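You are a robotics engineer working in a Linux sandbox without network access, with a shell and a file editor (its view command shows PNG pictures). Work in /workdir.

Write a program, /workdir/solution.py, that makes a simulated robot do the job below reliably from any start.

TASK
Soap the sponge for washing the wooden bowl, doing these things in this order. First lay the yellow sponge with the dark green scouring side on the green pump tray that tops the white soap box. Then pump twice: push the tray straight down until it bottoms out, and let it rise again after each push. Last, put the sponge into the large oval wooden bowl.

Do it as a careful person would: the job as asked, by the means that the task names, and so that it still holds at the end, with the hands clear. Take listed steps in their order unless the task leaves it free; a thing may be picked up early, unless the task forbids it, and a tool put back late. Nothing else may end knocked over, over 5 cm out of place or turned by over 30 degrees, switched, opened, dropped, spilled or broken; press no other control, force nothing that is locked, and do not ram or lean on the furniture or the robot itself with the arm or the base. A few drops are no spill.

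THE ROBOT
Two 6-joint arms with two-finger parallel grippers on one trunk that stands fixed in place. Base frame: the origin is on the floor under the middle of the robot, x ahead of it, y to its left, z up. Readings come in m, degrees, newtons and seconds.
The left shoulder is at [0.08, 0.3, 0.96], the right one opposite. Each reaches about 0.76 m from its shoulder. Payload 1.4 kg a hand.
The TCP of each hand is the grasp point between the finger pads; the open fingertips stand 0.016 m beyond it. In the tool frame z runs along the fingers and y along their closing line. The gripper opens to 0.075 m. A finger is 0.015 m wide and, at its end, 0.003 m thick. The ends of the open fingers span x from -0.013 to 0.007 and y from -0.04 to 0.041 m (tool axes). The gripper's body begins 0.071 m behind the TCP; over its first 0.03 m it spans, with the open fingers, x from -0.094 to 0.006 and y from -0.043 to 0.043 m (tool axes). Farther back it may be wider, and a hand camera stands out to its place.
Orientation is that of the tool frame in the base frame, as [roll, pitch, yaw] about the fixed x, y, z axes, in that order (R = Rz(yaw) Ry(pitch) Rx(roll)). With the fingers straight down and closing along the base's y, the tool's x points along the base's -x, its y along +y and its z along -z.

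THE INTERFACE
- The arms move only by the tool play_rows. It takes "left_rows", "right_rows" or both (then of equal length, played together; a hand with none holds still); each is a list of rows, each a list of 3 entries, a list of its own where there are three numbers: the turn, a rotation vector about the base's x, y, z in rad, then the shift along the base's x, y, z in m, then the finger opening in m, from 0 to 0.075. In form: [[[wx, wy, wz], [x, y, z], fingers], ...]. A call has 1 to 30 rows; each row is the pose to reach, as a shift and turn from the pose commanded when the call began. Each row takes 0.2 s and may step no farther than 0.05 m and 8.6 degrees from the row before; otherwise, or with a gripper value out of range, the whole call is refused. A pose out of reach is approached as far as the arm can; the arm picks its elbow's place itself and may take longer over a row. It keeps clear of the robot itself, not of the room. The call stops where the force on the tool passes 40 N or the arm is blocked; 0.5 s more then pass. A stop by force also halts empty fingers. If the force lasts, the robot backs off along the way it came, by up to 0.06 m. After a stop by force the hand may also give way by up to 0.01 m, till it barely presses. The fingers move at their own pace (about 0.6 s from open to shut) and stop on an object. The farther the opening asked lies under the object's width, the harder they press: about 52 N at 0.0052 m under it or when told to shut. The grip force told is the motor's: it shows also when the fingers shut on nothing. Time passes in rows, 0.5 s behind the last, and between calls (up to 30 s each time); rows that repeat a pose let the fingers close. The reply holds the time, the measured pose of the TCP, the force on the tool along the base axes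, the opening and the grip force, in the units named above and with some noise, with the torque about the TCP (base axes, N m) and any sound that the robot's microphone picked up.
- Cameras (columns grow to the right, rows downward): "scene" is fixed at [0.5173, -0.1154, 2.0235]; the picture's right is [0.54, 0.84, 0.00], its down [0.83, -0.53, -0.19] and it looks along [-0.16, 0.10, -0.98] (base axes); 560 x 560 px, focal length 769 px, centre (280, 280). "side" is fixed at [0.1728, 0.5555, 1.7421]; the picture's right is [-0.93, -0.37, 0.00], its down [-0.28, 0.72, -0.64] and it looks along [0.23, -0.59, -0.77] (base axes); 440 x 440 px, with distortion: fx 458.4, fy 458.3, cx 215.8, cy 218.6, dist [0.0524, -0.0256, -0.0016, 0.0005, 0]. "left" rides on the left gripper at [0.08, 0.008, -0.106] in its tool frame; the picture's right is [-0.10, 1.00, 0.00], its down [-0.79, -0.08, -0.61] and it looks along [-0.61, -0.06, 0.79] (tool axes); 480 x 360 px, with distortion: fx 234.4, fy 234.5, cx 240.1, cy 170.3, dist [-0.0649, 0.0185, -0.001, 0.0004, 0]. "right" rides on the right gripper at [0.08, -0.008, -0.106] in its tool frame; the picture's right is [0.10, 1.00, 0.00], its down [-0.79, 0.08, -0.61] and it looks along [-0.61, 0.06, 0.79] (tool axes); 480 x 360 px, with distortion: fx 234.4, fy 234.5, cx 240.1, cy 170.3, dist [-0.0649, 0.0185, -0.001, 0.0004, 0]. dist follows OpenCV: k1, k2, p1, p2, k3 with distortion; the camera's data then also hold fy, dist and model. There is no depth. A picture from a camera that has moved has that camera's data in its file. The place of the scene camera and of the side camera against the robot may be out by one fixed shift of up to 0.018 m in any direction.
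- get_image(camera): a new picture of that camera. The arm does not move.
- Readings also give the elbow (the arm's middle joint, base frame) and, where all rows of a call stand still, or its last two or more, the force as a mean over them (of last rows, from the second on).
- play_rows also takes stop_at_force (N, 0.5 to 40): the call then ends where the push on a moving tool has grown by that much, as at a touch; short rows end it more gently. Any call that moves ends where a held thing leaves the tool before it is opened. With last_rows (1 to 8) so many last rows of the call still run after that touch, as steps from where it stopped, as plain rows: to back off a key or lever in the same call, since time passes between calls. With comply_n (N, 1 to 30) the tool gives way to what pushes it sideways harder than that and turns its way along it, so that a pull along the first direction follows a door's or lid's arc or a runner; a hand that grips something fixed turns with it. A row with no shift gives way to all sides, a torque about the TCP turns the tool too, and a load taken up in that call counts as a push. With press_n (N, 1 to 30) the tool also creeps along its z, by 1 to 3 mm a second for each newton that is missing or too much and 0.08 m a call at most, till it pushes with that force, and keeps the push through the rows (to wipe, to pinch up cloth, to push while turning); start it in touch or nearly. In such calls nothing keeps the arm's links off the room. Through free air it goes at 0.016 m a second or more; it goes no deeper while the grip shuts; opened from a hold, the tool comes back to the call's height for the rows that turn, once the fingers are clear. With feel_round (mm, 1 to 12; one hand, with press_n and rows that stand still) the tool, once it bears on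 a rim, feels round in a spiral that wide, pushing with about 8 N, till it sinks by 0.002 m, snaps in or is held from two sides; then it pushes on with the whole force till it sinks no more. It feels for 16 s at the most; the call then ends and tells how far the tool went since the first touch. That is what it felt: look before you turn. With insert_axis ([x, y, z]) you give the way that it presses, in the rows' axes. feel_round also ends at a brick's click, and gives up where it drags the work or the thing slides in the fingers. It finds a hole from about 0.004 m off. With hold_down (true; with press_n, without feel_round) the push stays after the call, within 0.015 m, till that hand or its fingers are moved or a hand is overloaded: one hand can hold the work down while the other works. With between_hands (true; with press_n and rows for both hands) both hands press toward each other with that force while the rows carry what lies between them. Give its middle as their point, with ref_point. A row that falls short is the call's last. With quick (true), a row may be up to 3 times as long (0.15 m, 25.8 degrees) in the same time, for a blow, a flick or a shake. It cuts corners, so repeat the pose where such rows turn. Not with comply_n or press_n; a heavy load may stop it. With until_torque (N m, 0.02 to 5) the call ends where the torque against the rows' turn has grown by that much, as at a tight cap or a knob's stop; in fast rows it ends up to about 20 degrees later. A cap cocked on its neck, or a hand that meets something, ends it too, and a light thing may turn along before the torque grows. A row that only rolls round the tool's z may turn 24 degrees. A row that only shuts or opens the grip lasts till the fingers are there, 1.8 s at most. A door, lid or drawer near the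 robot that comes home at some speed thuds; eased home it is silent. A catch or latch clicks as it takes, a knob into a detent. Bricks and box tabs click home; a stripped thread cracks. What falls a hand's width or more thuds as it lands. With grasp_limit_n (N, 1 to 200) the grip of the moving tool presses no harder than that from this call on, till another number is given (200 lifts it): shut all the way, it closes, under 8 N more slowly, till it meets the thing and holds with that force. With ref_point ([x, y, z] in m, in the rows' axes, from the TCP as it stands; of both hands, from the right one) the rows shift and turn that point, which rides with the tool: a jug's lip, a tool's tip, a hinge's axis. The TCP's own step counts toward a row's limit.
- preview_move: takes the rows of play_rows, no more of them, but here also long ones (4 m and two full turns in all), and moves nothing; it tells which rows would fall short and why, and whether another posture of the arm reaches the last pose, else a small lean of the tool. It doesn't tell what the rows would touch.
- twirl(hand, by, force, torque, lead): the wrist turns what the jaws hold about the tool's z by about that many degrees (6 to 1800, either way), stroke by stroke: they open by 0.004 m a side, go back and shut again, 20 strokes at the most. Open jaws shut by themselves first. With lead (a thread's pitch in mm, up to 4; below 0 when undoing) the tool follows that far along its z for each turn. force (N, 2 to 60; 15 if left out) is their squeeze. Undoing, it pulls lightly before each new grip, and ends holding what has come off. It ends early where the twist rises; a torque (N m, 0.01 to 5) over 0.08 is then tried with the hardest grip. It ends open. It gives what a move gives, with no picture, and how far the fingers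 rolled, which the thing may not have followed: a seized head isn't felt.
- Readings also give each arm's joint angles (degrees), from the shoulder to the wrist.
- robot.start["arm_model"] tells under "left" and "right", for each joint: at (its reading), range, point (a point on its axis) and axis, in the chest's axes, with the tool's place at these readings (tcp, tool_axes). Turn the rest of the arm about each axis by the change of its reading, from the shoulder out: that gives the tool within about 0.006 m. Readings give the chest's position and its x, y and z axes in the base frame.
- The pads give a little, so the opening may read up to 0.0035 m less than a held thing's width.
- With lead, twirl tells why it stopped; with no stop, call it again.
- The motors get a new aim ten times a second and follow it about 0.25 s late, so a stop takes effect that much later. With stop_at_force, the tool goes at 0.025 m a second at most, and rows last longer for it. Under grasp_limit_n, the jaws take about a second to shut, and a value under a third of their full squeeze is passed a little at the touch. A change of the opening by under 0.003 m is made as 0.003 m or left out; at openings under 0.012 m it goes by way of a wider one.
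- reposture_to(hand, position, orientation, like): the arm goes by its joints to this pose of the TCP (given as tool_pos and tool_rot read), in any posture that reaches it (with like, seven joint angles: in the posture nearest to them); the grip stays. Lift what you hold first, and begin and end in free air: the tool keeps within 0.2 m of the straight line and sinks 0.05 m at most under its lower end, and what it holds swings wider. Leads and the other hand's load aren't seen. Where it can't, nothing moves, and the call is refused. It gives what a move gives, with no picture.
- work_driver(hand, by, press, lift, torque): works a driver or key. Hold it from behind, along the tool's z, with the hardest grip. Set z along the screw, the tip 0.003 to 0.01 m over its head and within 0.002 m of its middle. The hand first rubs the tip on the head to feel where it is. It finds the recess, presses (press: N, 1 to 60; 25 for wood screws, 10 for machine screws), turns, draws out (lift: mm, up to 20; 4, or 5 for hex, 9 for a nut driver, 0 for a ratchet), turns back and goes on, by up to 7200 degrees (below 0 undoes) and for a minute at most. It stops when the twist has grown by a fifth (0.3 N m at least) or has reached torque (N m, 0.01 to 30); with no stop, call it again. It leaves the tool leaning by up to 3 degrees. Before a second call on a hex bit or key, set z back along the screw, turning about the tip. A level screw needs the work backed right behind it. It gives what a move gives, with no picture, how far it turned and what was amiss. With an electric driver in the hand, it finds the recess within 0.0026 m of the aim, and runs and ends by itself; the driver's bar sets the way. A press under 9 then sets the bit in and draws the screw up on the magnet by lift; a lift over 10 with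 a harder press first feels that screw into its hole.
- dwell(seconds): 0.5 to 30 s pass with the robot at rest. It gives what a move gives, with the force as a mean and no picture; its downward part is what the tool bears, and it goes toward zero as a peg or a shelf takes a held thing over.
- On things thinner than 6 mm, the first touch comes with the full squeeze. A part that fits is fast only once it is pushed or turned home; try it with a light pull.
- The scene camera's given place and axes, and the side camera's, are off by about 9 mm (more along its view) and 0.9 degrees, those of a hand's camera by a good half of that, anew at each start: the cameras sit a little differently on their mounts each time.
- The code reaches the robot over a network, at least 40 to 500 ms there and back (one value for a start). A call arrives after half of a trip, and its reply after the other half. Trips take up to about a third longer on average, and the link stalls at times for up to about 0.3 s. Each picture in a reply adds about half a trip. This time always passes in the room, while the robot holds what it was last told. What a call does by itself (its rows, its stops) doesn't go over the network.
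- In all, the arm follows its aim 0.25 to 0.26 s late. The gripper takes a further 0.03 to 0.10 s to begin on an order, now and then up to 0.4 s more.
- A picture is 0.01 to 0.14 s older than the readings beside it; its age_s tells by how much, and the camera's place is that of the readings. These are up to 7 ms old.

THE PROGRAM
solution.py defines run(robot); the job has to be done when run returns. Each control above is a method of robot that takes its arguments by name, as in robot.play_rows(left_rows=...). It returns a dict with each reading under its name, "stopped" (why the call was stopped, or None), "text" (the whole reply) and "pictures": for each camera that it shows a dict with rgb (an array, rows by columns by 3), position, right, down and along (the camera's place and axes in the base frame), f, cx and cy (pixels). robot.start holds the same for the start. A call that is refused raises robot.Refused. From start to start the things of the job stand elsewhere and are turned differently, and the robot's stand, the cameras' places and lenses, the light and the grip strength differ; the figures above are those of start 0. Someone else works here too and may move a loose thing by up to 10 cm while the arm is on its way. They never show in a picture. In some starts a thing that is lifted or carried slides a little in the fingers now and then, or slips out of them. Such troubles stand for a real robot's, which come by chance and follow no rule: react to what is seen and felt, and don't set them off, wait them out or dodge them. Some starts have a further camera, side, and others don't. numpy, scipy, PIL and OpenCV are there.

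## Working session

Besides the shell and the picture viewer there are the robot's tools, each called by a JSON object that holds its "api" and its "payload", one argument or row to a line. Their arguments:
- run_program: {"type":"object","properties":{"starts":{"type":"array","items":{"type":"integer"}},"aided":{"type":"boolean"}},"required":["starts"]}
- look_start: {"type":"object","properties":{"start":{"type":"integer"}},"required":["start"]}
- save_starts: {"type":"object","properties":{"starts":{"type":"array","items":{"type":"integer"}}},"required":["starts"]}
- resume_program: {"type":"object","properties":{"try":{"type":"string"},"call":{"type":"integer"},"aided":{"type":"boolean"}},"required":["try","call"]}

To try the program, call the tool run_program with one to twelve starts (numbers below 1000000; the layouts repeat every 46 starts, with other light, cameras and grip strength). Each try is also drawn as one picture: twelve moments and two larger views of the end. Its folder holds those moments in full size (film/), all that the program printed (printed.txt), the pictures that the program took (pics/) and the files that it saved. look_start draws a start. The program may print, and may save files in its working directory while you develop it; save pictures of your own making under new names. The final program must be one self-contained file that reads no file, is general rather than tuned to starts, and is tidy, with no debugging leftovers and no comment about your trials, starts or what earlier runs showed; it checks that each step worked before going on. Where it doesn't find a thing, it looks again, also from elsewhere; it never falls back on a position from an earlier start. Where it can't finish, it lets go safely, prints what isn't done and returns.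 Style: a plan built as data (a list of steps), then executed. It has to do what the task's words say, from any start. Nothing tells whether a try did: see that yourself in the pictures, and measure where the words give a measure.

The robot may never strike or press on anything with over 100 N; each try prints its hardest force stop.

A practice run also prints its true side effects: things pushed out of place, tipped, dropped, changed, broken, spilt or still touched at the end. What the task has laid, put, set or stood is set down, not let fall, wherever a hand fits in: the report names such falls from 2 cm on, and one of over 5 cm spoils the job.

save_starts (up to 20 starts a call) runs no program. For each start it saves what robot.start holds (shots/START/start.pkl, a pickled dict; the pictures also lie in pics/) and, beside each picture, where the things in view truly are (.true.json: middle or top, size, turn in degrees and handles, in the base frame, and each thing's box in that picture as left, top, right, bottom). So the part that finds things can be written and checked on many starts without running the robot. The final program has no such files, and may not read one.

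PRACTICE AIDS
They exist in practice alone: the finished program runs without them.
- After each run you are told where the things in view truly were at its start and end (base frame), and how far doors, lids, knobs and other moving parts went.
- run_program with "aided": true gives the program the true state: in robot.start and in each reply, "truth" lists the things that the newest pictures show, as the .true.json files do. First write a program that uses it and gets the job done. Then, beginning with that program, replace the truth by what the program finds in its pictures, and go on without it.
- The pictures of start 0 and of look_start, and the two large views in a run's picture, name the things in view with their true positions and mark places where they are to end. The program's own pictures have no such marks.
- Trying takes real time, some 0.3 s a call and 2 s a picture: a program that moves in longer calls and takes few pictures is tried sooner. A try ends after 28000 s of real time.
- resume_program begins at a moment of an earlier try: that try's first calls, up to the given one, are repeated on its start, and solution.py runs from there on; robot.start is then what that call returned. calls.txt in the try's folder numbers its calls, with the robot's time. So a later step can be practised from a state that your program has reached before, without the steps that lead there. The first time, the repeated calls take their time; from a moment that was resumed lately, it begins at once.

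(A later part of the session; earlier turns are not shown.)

```bash
cd /workdir && grep -v "push\|off \[\|before\|lateral" runs/014_start9/trace.txt | cut -c1-170 | sed -n 2,70p
```

```text
  11 saw box 0.84/0.79/0.78 d[-6 -1  0] 0° bowl 0.49/0.63/0.47 d[-2  5  0] 2° sponge 0.94/0.84/0.80/0.79 d[-2  1  0] 1°
== 13 #10 lay the sponge on the tray
fetch right 1.1 40.0 -0.013 relay left 7.5
  16 saw sponge 0.87 d[-3  4  0] 2° mis z11 [-1 -1  0]
  19 saw sponge 0.88 d[-4  5  0] 1° mis z12 [-1 -1  0]
  22 glance sponge 0.98 [-2  1  0]
  28 gripped r g8.0 34mm true-believed [ 6 -6 -3] top 20 at [0.417 0.015 0.934]
  30 lifted r g8.6 33mm true-believed [ 5 -6 -3] top 19 at [0.416 0.015 0.934]
seat 10 0.5
  33 vantage r g8.4 33mm true-believed [ 0 -2 -3] top 21 at [0.346 0.126 0.994]
  34 saw NONE 
lay the sponge on the tray: the box is not to be seen where it was
  40 saw box 0.84/0.76/0.51 d[ -8 -11   0] -0° bowl 0.47 d[-4 -8  0] 0°
seat 10 0.3
  43 vantage r g8.6 33mm true-believed [ 4 -3 -6] top 20 at [0.427 0.065 1.019]
  44 saw box 0.34 d[ 2  2 -1] 2° mis z8 [-1 -1  0]
seat 11 2.7
  49 glance box 0.90 [2 3 0]
  51 release r g9.5 33mm true-believed [ 3 -1 -7] top 18 at [0.39  0.16  0.974]
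  54 saw sponge 0.84 d[-1  1  1] 1° mis z12 [ 0 -2  0]
== 56 #44 pump the first time
  60 saw sponge 0.78 d[-1  4  0] -0° mis z4 [-2  1  0]
  69 saw sponge 1.00 d[-1  3  0] 1° mis z4 [0 1 0] S
== 71 #56 pump the second time
  73 saw sponge 1.00 d[-1  4  0] 1° mis z4 [0 1 0] S
  81 saw sponge 0.97 d[-2  3  0] 0° mis z6 [0 1 0] S
== 83 #65 put the sponge into the bowl
fetch right 0.5 40.0 0.0 relay right 7.5
  87 saw sponge 1.00 d[0 1 2] 0° mis z15 [-1 -1  0] S
  91 saw sponge 1.00 d[1 1 1] 1° mis z12 [ 0 -1  0] S
  95 glance sponge 0.81 [-1 -1  0]
  101 gripped r g12.1 30mm true-believed [ 1  0 -4] top 20 at [0.388 0.162 0.989]
  103 lifted r g9.5 33mm true-believed [ 2  1 -4] top 20 at [0.388 0.162 1.023]
  105 vantage r g9.5 33mm true-believed [0 5 4] top 21 at [ 0.383 -0.178  1.146]
  108 saw bowl 0.46/0.28 d[-9 -8  1] 1° mis z9 [-1 -2  2] S
bowl [0.] drop 6 [ 7. 49. 49. 37. 10.  9.]
  113 saw bowl 0.24 d[-8  1  0] 3° S
  115 release r g10.0 33mm true-believed [ 7 -3  1] top 23 at [ 0.676 -0.252  0.955]
  in bowl right 0.0
  in bowl scene 0.0
  in bowl side 0.0
put the sponge into the bowl: the sponge is not to be seen in the bowl
  131 saw box 0.84/0.81/0.77 d[-8 -2 -1] 2° bowl 0.49/0.46 d[-6  5  0] 1° sponge 0.72/0.82/0.65/0.35 d[-5  2 -1] 1° S
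fetch left inf 61.0 0.026 relay left inf
sweep 2.308938261320015 right [-0.042  0.079 -0.   ] 24.99999999999999
  135 saw sponge 1.00 d[ 2  6 -1] 2° mis z14 [-1 -1  0] S
  146 saw NONE  S
put the sponge into the bowl: the sponge is not to be seen where it was
  157 saw box 0.84/0.84 d[-8  0 -1] 1° bowl 0.50/0.43/0.25 d[-5  6  0] 2° sponge 0.67/0.84/0.74/0.68 d[-6  2  0] 1° S
fetch right 0.4 40.0 0.0 relay left 7.5
  161 saw sponge 1.00 d[-3  2  1] 0° mis z12 [-1 -1  0] S
  164 saw sponge 1.00 d[-3  1  1] 0° mis z12 [-1 -1  0] S
  170 glance sponge 0.87 [-1  0  0]
  177 gripped r g10.3 30mm true-believed [ 5 -1 -4] top 19 at [0.486 0.056 0.93 ]
  179 lifted r g11.0 30mm true-believed [ 5  0 -3] top 19 at [0.486 0.056 0.959]
  181 vantage r g11.1 30mm true-believed [2 7 4] top 26 at [ 0.371 -0.179  1.137]
  184 saw bowl 0.46/0.31 d[-9 -6  1] 1° mis z7 [ 0 -2  0] S
bowl [0.] drop 6 [ 8. 49. 49. 34. 10. 10.]
  190 saw bowl 0.22 d[-7  1  0] 3° S
  192 release r g11.0 30mm true-believed [ 7 -2 -2] top 23 at [ 0.68  -0.239  0.952]
  in bowl right 0.0
  in bowl scene 0.0
  in bowl side 0.0
put the sponge into the bowl: the sponge is not to be seen in the bowl
  207 saw box 0.84/0.75/0.73 d[-6 -3  0] 1° bowl 0.48/0.46/0.43 d[-6  3  0] 1° sponge 0.69/0.81/0.76/0.69 d[-3 -1  0] 1° S
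fetch right 3.1 21.0 -0.013 relay right 9.2
  211 saw sponge 1.00 d[ 3 -1  0] 2° mis z9 [-1 -2  0] S
  217 saw sponge 1.00 d[ 2 -1  0] 1° mis z9 [ 0 -3  0] S
  220 glance sponge 0.98 [-2 -1 -1]
```

```bash
cd /workdir && ls && cat build.sh && wc -l head.py k_*.py devlog.py && cat head.py k_kin.py k_world.py
```

```text
an1.py
bowlfit.py
build.sh
chroma.py
closetest.py
cols.py
devlog.py
dump.py
ed.py
head.py
k_aided.py
k_eyes.py
k_job.py
k_kin.py
k_move.py
k_plan.py
k_see.py
k_view.py
k_world.py
kin.py
lib0.py
mont.py
moves.py
old
pics
pics.py
plantest.py
rect.py
replay.py
runs
seeshow.py
seetest.py
shape.py
shots
show.py
solution.py
start0
stats.py
study.py
study2.py
study3.py
summ.py
survtest.py
t.py
tail.py
tile.py
tipfit.py
tipref.pkl
tips.py
tiptest.py
view
#!/bin/bash
# build.sh dev|final
P="head.py k_kin.py k_world.py k_view.py k_see.py k_eyes.py k_plan.py k_move.py k_job.py"
if [ "$1" = final ]; then cat $P | grep -v '#DBG' > solution.py; else cat $P devlog.py > solution.py; fi
python -c "import ast;ast.parse(open('solution.py').read())" && wc -l solution.py
   13 head.py
   34 k_aided.py
  144 k_eyes.py
  323 k_job.py
   69 k_kin.py
  140 k_move.py
  180 k_plan.py
  221 k_see.py
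  148 k_view.py
  173 k_world.py
   65 devlog.py
 1510 total
import functools
import itertools
from dataclasses import dataclass, replace

import cv2
import numpy as np
from scipy import ndimage
from scipy.optimize import least_squares
from scipy.spatial.transform import Rotation


class Setback(Exception):
    """A step did not go as planned; it may be tried again."""


# ---------------------------------------------------------------- the arms
HANDS = ("left", "right")
SIDE = {"left": 1.0, "right": -1.0}
UP = np.array([0.0, 0.0, 1.0])
UPPER_ARM, FOREARM, WRIST_LINK = 0.264, 0.2522, 0.074
FOREARM_BEND = np.radians(13.76)
WRIST_IN_TOOL = np.array([-0.044, 0.0, -0.1663])
JOINT_LOW = np.radians([-100.0, -88.0, 16.0, -88.0, -88.0, -118.0])
JOINT_HIGH = np.radians([100.0, 118.0, 175.0, 88.0, 88.0, 118.0])


def arm_base(hand):
    return np.array([0.06, 0.3 * SIDE[hand], 0.96])


def turn(axis, angle):
    """Rotation matrices about a base axis (0, 1 or 2), for any array of angles."""
    angle = np.asarray(angle, float)
    i, j = (axis + 1) % 3, (axis + 2) % 3
    m = np.zeros(angle.shape + (3, 3))
    m[..., axis, axis] = 1.0
    m[..., i, i] = m[..., j, j] = np.cos(angle)
    m[..., j, i] = np.sin(angle)
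    m[..., i, j] = -np.sin(angle)
    return m


def apply(rot, vec):
    return np.einsum("...ij,...j->...i", rot, vec)


def tool_axes(heading, tilt, roll=0.0, spin=0.0):
    """Fingers down, leaning by tilt towards heading, rolled about that heading, spun about themselves."""
    return turn(2, heading) @ turn(0, roll) @ turn(1, np.pi - np.asarray(tilt)) @ turn(2, spin)


def forward(hand, q):
    """TCP, tool axes and the points shoulder, elbow, joint 4, wrist, joint 5 motor for joint angles q."""
    q = np.asarray(q, float)
    swing = turn(2, q[..., 0])
    shoulder = arm_base(hand) + 0.02 * swing[..., 0]
    elbow = shoulder + UPPER_ARM * (swing @ turn(1, q[..., 1]))[..., 2]
    joint4 = elbow + FOREARM * (swing @ turn(1, q[..., 1] + q[..., 2] - FOREARM_BEND))[..., 2]
    link = swing @ turn(1, q[..., 1] + q[..., 2] + q[..., 3])
    wrist = joint4 + WRIST_LINK * link[..., 2]
    rot = link @ turn(0, q[..., 4]) @ turn(2, q[..., 5])
    points = np.stack([shoulder, elbow, joint4, wrist, wrist - 0.06 * link[..., 0]], -2)
    return wrist - apply(rot, WRIST_IN_TOOL), rot, points


def inverse(hand, pos, rot):
    """Joint angles for tool poses, and their least distance from a joint's end (negative: out of reach)."""
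    wrist = pos + apply(rot, WRIST_IN_TOOL) - arm_base(hand)
    swing = np.arctan2(wrist[..., 1], wrist[..., 0])
    local = turn(2, -swing) @ rot
    pitch = np.arctan2(local[..., 0, 2], local[..., 2, 2]) % (2 * np.pi)
    side = -np.arcsin(np.clip(local[..., 1, 2], -1, 1))
    spin = np.arctan2(local[..., 1, 0], local[..., 1, 1])
    out = np.hypot(wrist[..., 0], wrist[..., 1]) - 0.02 - WRIST_LINK * np.sin(pitch)
    high = wrist[..., 2] - WRIST_LINK * np.cos(pitch)
    cosine = (out ** 2 + high ** 2 - UPPER_ARM ** 2 - FOREARM ** 2) / (2 * UPPER_ARM * FOREARM)
    bend = np.arccos(np.clip(cosine, -1, 1))
    lift = np.arctan2(out, high) - np.arctan2(FOREARM * np.sin(bend), UPPER_ARM + FOREARM * np.cos(bend))
    elbow = bend + FOREARM_BEND
    q = np.stack([swing, lift, elbow, pitch - lift - elbow, side, spin], -1)
    slack = np.minimum(q - JOINT_LOW, JOINT_HIGH - q).min(-1)
    return q, slack - np.maximum(cosine - 1, 0)


# ---------------------------------------------------------------- the things and the room
WORKTOP = 0.91
SPONGE = np.array([0.09, 0.06, 0.032])
BOX = np.array([0.13, 0.09, 0.048])
TRAY = np.array([0.116, 0.076, 0.008])
BOWL = np.array([0.34, 0.233, 0.104])
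BOWL_OUTSIDE = ([0.40, 0.52, 0.70, 0.82, 0.877, 0.935, 1.0], [0.0, 0.008, 0.02, 0.035, 0.055, 0.08, 0.104])
BOWL_INSIDE = ([0.0, 0.40, 0.52, 0.67, 0.77, 0.83, 0.89, 0.95], [0.010, 0.011, 0.016, 0.028, 0.042, 0.06, 0.082, 0.104])
FINGER_END = ((0.016, (-0.0075, 0.003), 0.0025), (-0.016, (-0.04, 0.0015), 0.0093))
OPEN, TOUCH, PINCH, SHUT = 0.075, 0.046, 0.032, 0.0
SAG = 0.01


@dataclass
class Pose:
    pos: np.ndarray
    rot: np.ndarray

    @property
    def yaw(self):
        return float(np.arctan2(self.rot[1, 0], self.rot[0, 0]))

    def __matmul__(self, other):
        return Pose(self.pos + apply(self.rot, other.pos), self.rot @ other.rot)

    def __getitem__(self, index):
        return Pose(self.pos[index], self.rot[index])

    def inverted(self):
        back = np.swapaxes(self.rot, -1, -2)
        return Pose(-apply(back, self.pos), back)

    def shifted(self, shift):
        return Pose(self.pos + shift, self.rot)

    def carry(self, points):
        """Points given in this frame, in the outer frame."""
        return self.pos[..., None, :] + points @ np.swapaxes(self.rot, -1, -2)

    def local(self, points):
        return (points - self.pos) @ self.rot


def grid(*axes):
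    return [a.ravel() for a in np.meshgrid(*axes, indexing="ij")]


def level_unit(vec):
    return vec * [1, 1, 0] / np.hypot(vec[0], vec[1])


def heading_of(vec):
    return np.arctan2(vec[..., 1], vec[..., 0])


def angle_between(rot_a, rot_b):
    return np.arccos(np.clip((np.sum(rot_a * rot_b, (-1, -2)) - 1) / 2, -1, 1))


def corner_distance(*overs):
    """Distance from the region in which all of these coordinates are negative."""
    over = np.stack(overs, -1)
    return np.linalg.norm(np.maximum(over, 0), axis=-1) + np.minimum(over.max(-1), 0)


def box_distance(points, half):
    return corner_distance(*np.moveaxis(np.abs(points) - half, -1, 0))


def bowl_reach(points):
    """0 in the bowl's middle, 1 at its rim."""
    return np.hypot(points[..., 0] / BOWL[0], points[..., 1] / BOWL[1]) * 2


@functools.cache
def bowl_field(cell=0.0025):
    cells = np.moveaxis(np.indices((104, 84, 80)), 0, -1) * cell
    reach = bowl_reach(cells)
    solid = (reach <= 1) & (cells[..., 2] <= np.interp(reach, *BOWL_INSIDE))
    field = np.where(solid, 0.5 - ndimage.distance_transform_edt(solid), ndimage.distance_transform_edt(~solid) - 0.5)
    return field * cell, cell


def bowl_distance(points):
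    field, cell = bowl_field()
    folded = np.concatenate([np.abs(points[..., :2]), points[..., 2:]], -1)
    return ndimage.map_coordinates(field, np.moveaxis(folded, -1, 0) / cell, order=1, mode="nearest")


def hand_balls(gap):
    """Balls (x, y, z, radius) round the hand and its camera; the radii allow for the wrist's play."""
    finger = [(-0.002, 0.002, 0.011, 0.005), (-0.003, 0.003, 0.0, 0.009), (-0.006, 0.005, -0.016, 0.013),
              (-0.009, 0.008, -0.034, 0.018), (-0.013, 0.010, -0.055, 0.024)]
    balls = [(x, side * (gap / 2 + y), z, r) for x, y, z, r in finger for side in (-1, 1)]
    balls += [(x, y, -0.088, r) for x, r in ((-0.012, 0.027), (-0.045, 0.03), (-0.078, 0.03)) for y in (-0.03, 0.03)]
    balls += [(-0.044, 0, -0.125, 0.045), (0.012, 0, -0.122, 0.018), (0.036, 0, -0.119, 0.018),
              (0.06, 0, -0.116, 0.019), (0.085, 0, -0.113, 0.032)]
    return np.array(balls)


def sponge_balls():
    x, y = grid([-0.031, 0.0, 0.031], [-0.016, 0.016])
    return np.column_stack([x, y, 0 * x, np.full(len(x), SPONGE[2] / 2)])


def arm_balls(tool, links, gap, held=None):
    """Centres and radii of balls round the whole arm, with the sponge if held gives its pose in the tool."""
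    balls = hand_balls(gap)
    if held is not None:
        sponge = sponge_balls()
        balls = np.vstack([balls, np.column_stack([held.carry(sponge[:, :3]), sponge[:, 3]])])
    share = np.array([[0.5, 0.5, 0, 0, 0], [0, 1, 0, 0, 0], [0, 0.67, 0.33, 0, 0], [0, 0.33, 0.67, 0, 0],
                      [0, 0, 1, 0, 0], [0, 0, 0, 1, 0], [0, 0, 0, 0, 1]])
    centres = np.concatenate([tool.carry(balls[:, :3]), share @ links], -2)
    return centres, np.concatenate([balls[:, 3], [0.04, 0.05, 0.04, 0.04, 0.05, 0.045, 0.045]])


class Room:
    """What the cameras have shown. Box and bowl are posed at their foot, the sponge at its middle.
    front and left bound the part of the worktop that is known to bear things."""

    def __init__(self):
        self.sponge = self.box = self.bowl = None
        self.front, self.left = np.inf, -np.inf
        self.misread = {hand: Pose(SAG * UP, np.eye(3)) for hand in HANDS}

    def as_read(self, hand, tool):
        """What the motors read when the hand truly has this pose."""
        return Pose(tool.pos + self.misread[hand].pos, self.misread[hand].rot @ tool.rot)

    def as_true(self, hand, tool):
        return Pose(tool.pos - self.misread[hand].pos, self.misread[hand].rot.T @ tool.rot)

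    def joints_for(self, hand, tool):
        tool = self.as_read(hand, tool)
        return inverse(hand, tool.pos, tool.rot)

    def sponge_on_tray(self):
        place = self.box.local(self.sponge.pos) - (BOX[2] + SPONGE[2] / 2) * UP
        return np.all(np.abs(place) < [0.03, 0.022, 0.01])

    def room_at(self, places):
        """Distance of places on the worktop from the box and the bowl."""
        return np.minimum(box_distance(self.box.local(places), BOX * [0.5, 0.5, 1]), bowl_distance(self.bowl.local(places + 0.08 * UP)))

    def is_free(self, places, radius):
        """Whether these places lie on known worktop, with so much room round them."""
        x, y = places[:, 0], places[:, 1]
        return (x >= self.front) & (y <= self.left) & (y > self.right_end() + 0.1) & (self.room_at(places) > radius)

    def right_end(self):
        """Tall furniture may stand beside the worktop: only as far as the bowl lies is the room known to be free."""
        if self.bowl is None:
            return -0.3
        return min(-0.3, self.bowl.pos[1] - np.hypot(*(self.bowl.rot[1, :2] * BOWL[:2] / 2)))

    def clearance(self, hand, q, gap, held=None, with_sponge=False):
        """Centres of the arm's balls and their distance from the worktop, the things, the furniture and the other arm."""
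        pos, rot, links = forward(hand, q)
        centres, radii = arm_balls(self.as_true(hand, Pose(pos, rot)), links, gap, held)
        x, y, z = np.moveaxis(centres, -1, 0)
        gaps = [z - WORKTOP, corner_distance(0.25 - x, y - self.right_end()), corner_distance(0.5 - x, 1.39 - z),
                corner_distance(x - 0.24, y * SIDE[hand] + 0.22)]
        if self.box is not None:
            gaps.append(box_distance(self.box.local(centres), BOX * [0.5, 0.5, 1]))
        if self.bowl is not None:
            gaps.append(bowl_distance(self.bowl.local(centres)))
            gaps.append(corner_distance(0.7 - x, self.bowl.pos[1] + 0.13 - y, z - WORKTOP - BOWL[2]))
        if with_sponge and self.sponge is not None:
            gaps.append(box_distance(self.sponge.local(centres), SPONGE / 2))
        return centres, np.min(gaps, 0) - radii
```

```bash
cd /workdir && cat k_plan.py k_move.py
```

```text
# ---------------------------------------------------------------- choosing poses
HOVER = 0.06


def strain(room, hand, tool, gap, held=None, touching=False):
    """Cost of tool poses: infinite out of reach or in collision, higher near either."""
    q, slack = room.joints_for(hand, tool)
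    cost = np.full(slack.shape, np.inf)
    near = (slack > np.radians(3)) & (q[..., 2] > np.radians(28))
    free = room.clearance(hand, q[near], gap, held)[1]
    tips, rest = free[:, :4].min(1), free[:, 4:].min(1)
    value = (np.maximum(1 - np.degrees(slack[near]) / 12, 0) ** 2 + np.maximum((50 - np.degrees(q[near][:, 2])) / 18, 0) ** 2
             + 2 * np.maximum(1 - rest / 0.015, 0) ** 2)
    cost[near] = np.where((rest > 0) & (touching | (tips > 0)), value, np.inf)
    return cost


def way_out(tool, sponge):
    """Direction in which the open hand leaves the sponge: up and back along its length."""
    length = sponge.rot[..., 0]
    lean = np.sum(tool.rot[..., 2] * length, -1, keepdims=True)
    way = sponge.rot[..., 2] - 0.6 * lean * length
    return way / np.linalg.norm(way, axis=-1, keepdims=True)


def over(sponge, grasp, height):
    tool = sponge @ grasp
    return tool.shifted(height * way_out(tool, sponge))


def grasp_poses(heading, tilt, roll, back):
    """The fingertips reach equally deep at any tilt, and are centred at any roll."""
    rot = tool_axes(heading, tilt, roll)
    height = 0.011 * np.cos(tilt) - 0.005 + 0.03 * np.abs(np.sin(roll))
    return Pose(np.column_stack([-back * np.cos(heading), -0.014 * rot[:, 1, 2], height]), rot)


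def grasp_set():
    """Tool poses in the sponge's frame that close across its width, their costs, and the holds that they come to."""
    heading, tilt, roll, back = grid([0, np.pi], np.radians(np.arange(-60, 61, 10)), np.radians([-12, -6, 0, 6, 12]),
                                     [-0.026, -0.013, 0.0, 0.013, 0.026])
    cost = (np.degrees(roll) / 6) ** 2 + (back / 0.022) ** 2 + ((np.degrees(tilt) - 10) / 50) ** 2
    kinds, kind_of = np.unique([tilt, back], axis=1, return_inverse=True)
    holds = grasp_poses(0 * kinds[0], kinds[0], 0 * kinds[0], kinds[1]).inverted()
    return grasp_poses(heading, tilt, roll, back), cost, holds, kind_of


GRASPS, GRASP_COST, HOLDS, HOLD_OF = grasp_set()


def access(room, hand, sponge, grasps=GRASPS):
    """Cost of coming to the sponge (one pose or many) with each grasp and leaving it again."""
    sponge = Pose(sponge.pos[..., None, :], sponge.rot[..., None, :, :])
    return strain(room, hand, sponge @ grasps, OPEN) + 0.5 * strain(room, hand, over(sponge, grasps, HOVER), OPEN)


def tray_seats(room):
    """Poses of the sponge on the tray, with the cost of lying askew."""
    skew = np.radians([0, -12, 12, -25, 25, -45, 45, -68, 68, 90])
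    skew = np.concatenate([skew, skew + np.pi])
    seat = room.box.pos + UP * (BOX[2] + SPONGE[2] / 2)
    return Pose(np.tile(seat, (len(skew), 1)), turn(2, room.box.yaw + skew)), 9 * np.abs(np.sin(skew))


def worktop_seats(room):
    """Poses of the sponge on free worktop."""
    x, y = grid(np.arange(0.34, 0.62, 0.04), np.arange(-0.25, 0.2, 0.06))
    places = np.column_stack([x, y, np.full(len(x), WORKTOP + SPONGE[2] / 2)])
    places = places[room.is_free(places, 0.075)]
    index, yaw = grid(np.arange(len(places)), np.radians(np.arange(0, 360, 30)))
    return Pose(places[index], turn(2, yaw))


def bowl_drop(sponge):
    """How far the sponge's middle sinks when it is let go at these poses (in the bowl's frame)."""
    azimuth = np.arctan2(sponge.rot[..., 1, 0], sponge.rot[..., 0, 0])
    along, across = grid([-1.0, 1.0], [-1.0, 1.0])
    corners = np.column_stack([along, across, -np.ones(4)]) * (SPONGE / 2 - [0.003, 0.003, 0])
    pitch = roll = 0 * azimuth
    for _ in range(6):
        rot = turn(2, azimuth) @ turn(1, pitch) @ turn(0, roll)
        points = Pose(sponge.pos * [1, 1, 0], rot).carry(corners)
        rise = np.interp(bowl_reach(points), *BOWL_INSIDE) - points[..., 2]
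        pitch, roll = pitch - 0.5 * rise @ along / (2 * SPONGE[0]), roll + 0.5 * rise @ across / (2 * SPONGE[1])
    misfit = np.degrees(np.arccos(np.minimum(np.abs(np.sum(rot[..., 2] * sponge.rot[..., 2], -1)), 1)))
    slope = np.degrees(np.arccos(rot[..., 2, 2]))
    tumbles = np.clip(np.max([(misfit - 20) / 30, (slope - 38) / 15, (bowl_reach(sponge.pos) - 0.6) / 0.1], 0), 0, 1)
    floor = BOWL_INSIDE[1][0] + SPONGE[2] / 2 + 0.003
    return sponge.pos[..., 2] - (rise.mean(-1) * (1 - tumbles) + floor * tumbles)


def bowl_cost(room, tool, held):
    """Cost of letting go at these tool poses."""
    sponge = room.bowl.inverted() @ tool @ held
    balls = sponge_balls()
    gap = (bowl_distance(sponge.carry(balls[:, :3])) - balls[:, 3]).min(-1)
    height = np.maximum(sponge.pos[..., 2] - 0.045, 0)
    finger_under = tool.rot[..., 2, 1] ** 2
    cost = 400 * np.maximum(bowl_drop(sponge) - 0.006, 0) + 1500 * np.maximum(-gap, 0) + 200 * height + 6 * finger_under
    return np.where(bowl_reach(sponge.pos) < 0.8, cost, np.inf)


def bowl_release(room, hand, holds, breed=12):
    """For each hold (the sponge's pose in the tool), the best tool pose to let go in the bowl, and its cost."""
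    def tools(spec):
        pos = room.bowl.carry(spec[..., :3])
        out = pos - arm_base(hand)
        return Pose(pos, tool_axes(np.arctan2(out[..., 1], out[..., 0]) + spec[..., 3], spec[..., 4], 0.0, spec[..., 5]))

    rng = np.random.default_rng(0)
    span = np.array([0.15, 0.10, 0.05, 0.4, 0.7, 2.0])
    spec = rng.uniform(-1, 1, (60000, 6)) * span + [0, 0, 0.078, 0, 0.8, 0]
    spec = spec[bowl_reach(spec) < 0.85]
    spec = spec[np.argsort(~np.isfinite(strain(room, hand, tools(spec), OPEN)), kind="stable")[:40 * breed]]
    spec = np.tile(spec, (len(holds.pos), 1, 1))
    for scale in 0.2 * 0.72 ** np.arange(9):
        cost = strain(room, hand, tools(spec), OPEN) + bowl_cost(room, tools(spec), holds[:, None])
        best = np.take_along_axis(spec, np.argsort(cost)[:, :10, None], 1)
        fresh = np.repeat(best, breed, 1)
        spec = np.concatenate([best, fresh + rng.normal(0, scale, fresh.shape) * span], 1)
        if np.isinf(cost).all():
            break
    return tools(best[:, 0]), cost.min(1)


def press(room, hand, now):
    """Cost, hand and tool pose for pushing on the sponge's middle with shut fingertips, as upright as may be."""
    top = room.sponge.pos + UP * SPONGE[2] / 2
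    tilt, spin = grid(np.radians(np.arange(0, 66, 5)), np.radians(np.arange(-90, 91, 15)))
    rot = tool_axes(heading_of(top - arm_base(hand)), tilt, 0.0, spin)
    tools = Pose(top - 0.016 * rot[..., 2], rot)
    cost = (strain(room, hand, tools.shifted(-0.02 * UP), SHUT, touching=True) + strain(room, hand, tools.shifted(0.04 * UP), SHUT)
            + 6 * (1 - np.cos(tilt)) + 0.5 * angle_between(rot, now.rot) + 3 * np.linalg.norm(now.pos - top))
    return cost.min(), hand, tools[cost.argmin()]


def sweep(room, hand, quarter):
    """Cost, hand, tool pose in the sponge's frame, and pull for shifting the sponge by one of its four sides."""
    sponge = room.sponge
    side = turn(2, sponge.yaw + quarter * np.pi / 2)[:, 0]
    out, top = np.abs(np.array([side, UP]) @ sponge.rot) @ SPONGE / 2
    tilt, veer, spin = grid(np.radians(np.arange(10, 66, 5)), np.radians(np.arange(-45, 46, 15)), np.radians(np.arange(-90, 91, 30)))
    rot = tool_axes(heading_of(sponge.pos - arm_base(hand)) + veer, tilt, 0.0, spin)
    behind = out + 0.008 + 0.012 * np.maximum(rot[..., 2] @ side, 0) / np.cos(tilt)
    tools = Pose(sponge.pos + behind[:, None] * side + (top - 0.012) * UP - 0.016 * rot[..., 2], rot)
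    bearing, length = grid(np.radians([-30, -15, 0, 15, 30]), [0.06, 0.09, 0.12])
    pulls = -length[:, None] * (turn(2, bearing) @ side)
    ends = Pose(sponge.pos + pulls, np.tile(turn(2, sponge.yaw), (len(pulls), 1, 1)))
    onward = np.min([access(room, taker, ends) + GRASP_COST for taker in HANDS], (0, 2))
    clear = room.is_free(ends.pos, 0.05) & (room.room_at(sponge.pos + pulls / 2) > 0.03)
    outcome = np.where(clear, np.minimum(onward, 20) + 8 * bearing ** 2 - 20 * length + 100 * out, np.inf)
    way = np.array([sum(strain(room, hand, tools.shifted(share * pull), SHUT) for share in (0, 0.5, 1)) for pull in pulls])
    cost = way + outcome[:, None] + strain(room, hand, tools.shifted(0.026 * UP), SHUT) + veer ** 2 + 4 * tilt
    pull, tool = np.unravel_index(cost.argmin(), cost.shape)
    return cost.min(), hand, sponge.inverted() @ tools[tool], pulls[pull]


def vantage(room, hand, near, held, mount, points, reach, steep):
    """A tool pose not far from near, in which the hand's camera looks down on the points past fingers and sponge."""
    rng = np.random.default_rng(0)
    shift = rng.uniform([-1, -1, 0.3], [1, 1, 1.5], (6000, 3)) * reach
    swing = rng.normal(0, 2 * reach, (6000, 3)) * rng.uniform(0, 1, (6000, 1))
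    tools = Pose(near.pos + shift, spin_of(swing) @ near.rot)
    cameras = tools @ mount
    rays = points - cameras.pos[:, None]
    rays /= np.linalg.norm(rays, axis=-1, keepdims=True)
    local = rays @ cameras.rot
    seen = np.all(np.abs(local[..., :2]) < [0.92, 0.64] * local[..., 2:], -1)
    centres, radii = arm_balls(mount.inverted(), np.zeros((5, 3)), OPEN if held is None else PINCH, held)
    for centre, radius in zip(centres, radii + 0.003):
        if centre[2] > 1.2 * radius:
            seen &= local @ centre < np.sqrt(centre @ centre - radius ** 2)
    grazing = np.maximum(rays[..., 2].mean(1) + steep, 0)
    cost = (strain(room, hand, tools, OPEN, held) + 15 * (1 - seen.mean(1)) + 15 * grazing + 60 * np.maximum(room.front - tools.pos[:, 0], 0)
            + (2 * np.linalg.norm(shift, axis=1) + 0.4 * np.linalg.norm(swing, axis=1)) / reach)
    if np.isinf(cost.min()):
        raise Setback(f"the {hand} arm has no place to look from")
    return tools[cost.argmin()]


# ---------------------------------------------------------------- moving
def eased(count):
    """Shares of the way for so many rows, gentle at both ends."""
    t = np.arange(1, count + 1) / count
    return t - np.sin(2 * np.pi * t) / (2 * np.pi) * 0.8


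def route(room, hand, start, goal, gap, held):
    """Dense joint path from start to goal, bent to keep clear of everything; a held sponge stays low over the worktop."""
    rng = np.random.default_rng(0)
    t = np.linspace(0, 1, 33)[:, None]
    bumps = np.stack([np.sin(np.pi * t), np.sin(2 * np.pi * t), np.sin(np.pi * t) ** 0.5])[..., 0]
    spread = np.array([0.5, 0.25, 0.25])[:, None] * [0.3, 0.5, 0.5, 0.5, 0.4, 0.6]

    def paths(weights):
        return start + (goal - start) * t + bumps.T @ weights

    def rate(q):
        centres, free = room.clearance(hand, q, gap, held, with_sponge=held is None)
        allowed = np.minimum(np.minimum(free[:, :1] + 0.25 * t, free[:, -1:] + 0.25 * (1 - t)), 0.035)
        short = np.maximum(allowed - free, 0).max(2)
        past = np.maximum(np.maximum(JOINT_LOW + 0.03 - q, q - JOINT_HIGH + 0.03), 0)[:, 1:-1].sum((1, 2))
        straight = np.maximum(np.minimum(0.6, q[:, [0, -1], 2].min(1))[:, None] - q[..., 2], 0).sum(1)
        length = np.linalg.norm(np.diff(centres, axis=1), axis=-1).mean(2).sum(1)
        x, _, z = np.moveaxis(centres[:, :, 0], -1, 0)
        astray = np.maximum(z - z[:, [0, -1]].max(), 0) + 2 * np.maximum(x[:, [0, -1]].min() - x, 0)
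        cost = length + 3 * astray.mean(1) * (held is not None) + 600 * (short ** 2).sum(1) + 5 * past + straight
        return cost, (np.minimum(allowed, 0) - free).max((1, 2))

    best = np.zeros((3, 6))
    for scale in (1.0, 0.5, 0.3, 0.2, 0.12, 0.07):
        weights = best + np.concatenate([np.zeros((1, 3, 6)), rng.normal(0, scale, (90, 3, 6)) * spread])
        cost, depth = rate(paths(weights))
        best = weights[cost.argmin()]
    if depth[cost.argmin()] > 0.008:
        raise Setback(f"no clear way for the {hand} arm")
    return paths(best)


class Arm:
    """One arm's controls, in terms of the hand's true pose as far as it is known."""

    def __init__(self, link, room, hand):
        self.link, self.room, self.hand = link, room, hand
        self.gap = OPEN
        self.held = None

    def __getitem__(self, reading):
        return np.array(self.link.state[f"{self.hand}_{reading}"], float)

    @property
    def reading(self):
        return Pose(self["tool_pos"], Rotation.from_euler("xyz", self["tool_rot"], degrees=True).as_matrix())

    @property
    def tool(self):
        return self.room.as_true(self.hand, self.reading)

    @property
    def joints(self):
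        angles = np.radians(np.delete(self["joint angles"], 2) - [0, 0, 0, 0, 90, 0])
        return angles * [-SIDE[self.hand], 1, 1, 1, -SIDE[self.hand], -SIDE[self.hand]]

    def play(self, readings, gap=None, rest=0):
        """Lead the hand through poses as the motors read them, a row each; tells why it was stopped, if it was."""
        self.gap = self.gap if gap is None else gap
        origin = self.reading
        order = list(range(len(readings.pos))) + [-1] * rest
        for first in range(0, len(order), 30):
            part = readings[order[first:first + 30]]
            turns = Rotation.from_matrix(part.rot @ origin.rot.T).as_rotvec()
            rows = [[w.tolist(), (p - origin.pos).tolist(), float(self.gap)] for w, p in zip(turns, part.pos)]
            stopped = self.link.play(self.hand, rows)
            if stopped:
                return stopped
            origin = part[-1]
        return None

    def line(self, goal, step=0.01, gap=None, rest=0):
        now, goal = self.reading, self.room.as_read(self.hand, goal)
        shift, swing = goal.pos - now.pos, Rotation.from_matrix(goal.rot @ now.rot.T).as_rotvec()
        share = eased(int(max(np.linalg.norm(shift) / step, np.linalg.norm(swing) / 0.06)) + 1)[:, None]
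        return self.play(Pose(now.pos + share * shift, spin_of(share * swing) @ now.rot), gap, rest)

    def settle(self, goal, within, tries=3):
        """Take up what the soft joints have left short."""
        for _ in range(tries):
            if np.linalg.norm(goal.pos - self.tool.pos) < within and angle_between(goal.rot, self.tool.rot) < 0.03 + 3 * within:
                break
            self.check(self.line(goal, 0.005))

    def move(self, goal, within=0.002):
        self.check(self.line(goal, 0.008))
        self.settle(goal, within)

    def follow(self, path, gap=None, step=0.025):
        pos, rot, _ = forward(self.hand, path)
        effort = np.max([np.linalg.norm(np.diff(pos, axis=0), axis=1) / step, angle_between(rot[1:], rot[:-1]) / 0.075,
                         np.abs(np.diff(path, axis=0)).max(1) / 0.085], 0)
        done = np.append(0, np.cumsum(effort + 1e-6))
        marks = eased(int(done[-1]) + 2) * done[-1]
        q = np.column_stack([np.interp(marks, done, joint) for joint in path.T])
        return self.play(Pose(*forward(self.hand, q)[:2]), gap)

    def go(self, q, gap=None):
        """Travel to these joint angles, round whatever is in the way."""
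        path = route(self.room, self.hand, self.joints, q, OPEN if self.held is None else PINCH, self.held)
        self.check(self.follow(path, gap))
        self.settle(self.room.as_true(self.hand, Pose(*forward(self.hand, q)[:2])), 0.008, 2)

    def grip(self, gap):
        self.play(self.reading[None], gap, rest=4)

    def holding(self):
        return self["grip_force"] > 2.5 and self["finger_gap"] > 0.015

    def check(self, stopped):
        if self.held is not None and not self.holding():
            self.held = None
            self.grip(OPEN)
            raise Setback("the sponge slipped out of the hand")
        if stopped:
            raise Setback(f"the {self.hand} arm was stopped: {stopped}")


class Link:
    """The calls to the robot, and its latest readings."""

    def __init__(self, robot):
        self.robot = robot
        self.state = robot.start

    def play(self, hand, rows):
        self.state = self.robot.play_rows(**{f"{hand}_rows": rows})
        return self.state["stopped"]

    def picture(self, camera):
        return self.robot.get_image(camera=camera)["pictures"][camera]
```

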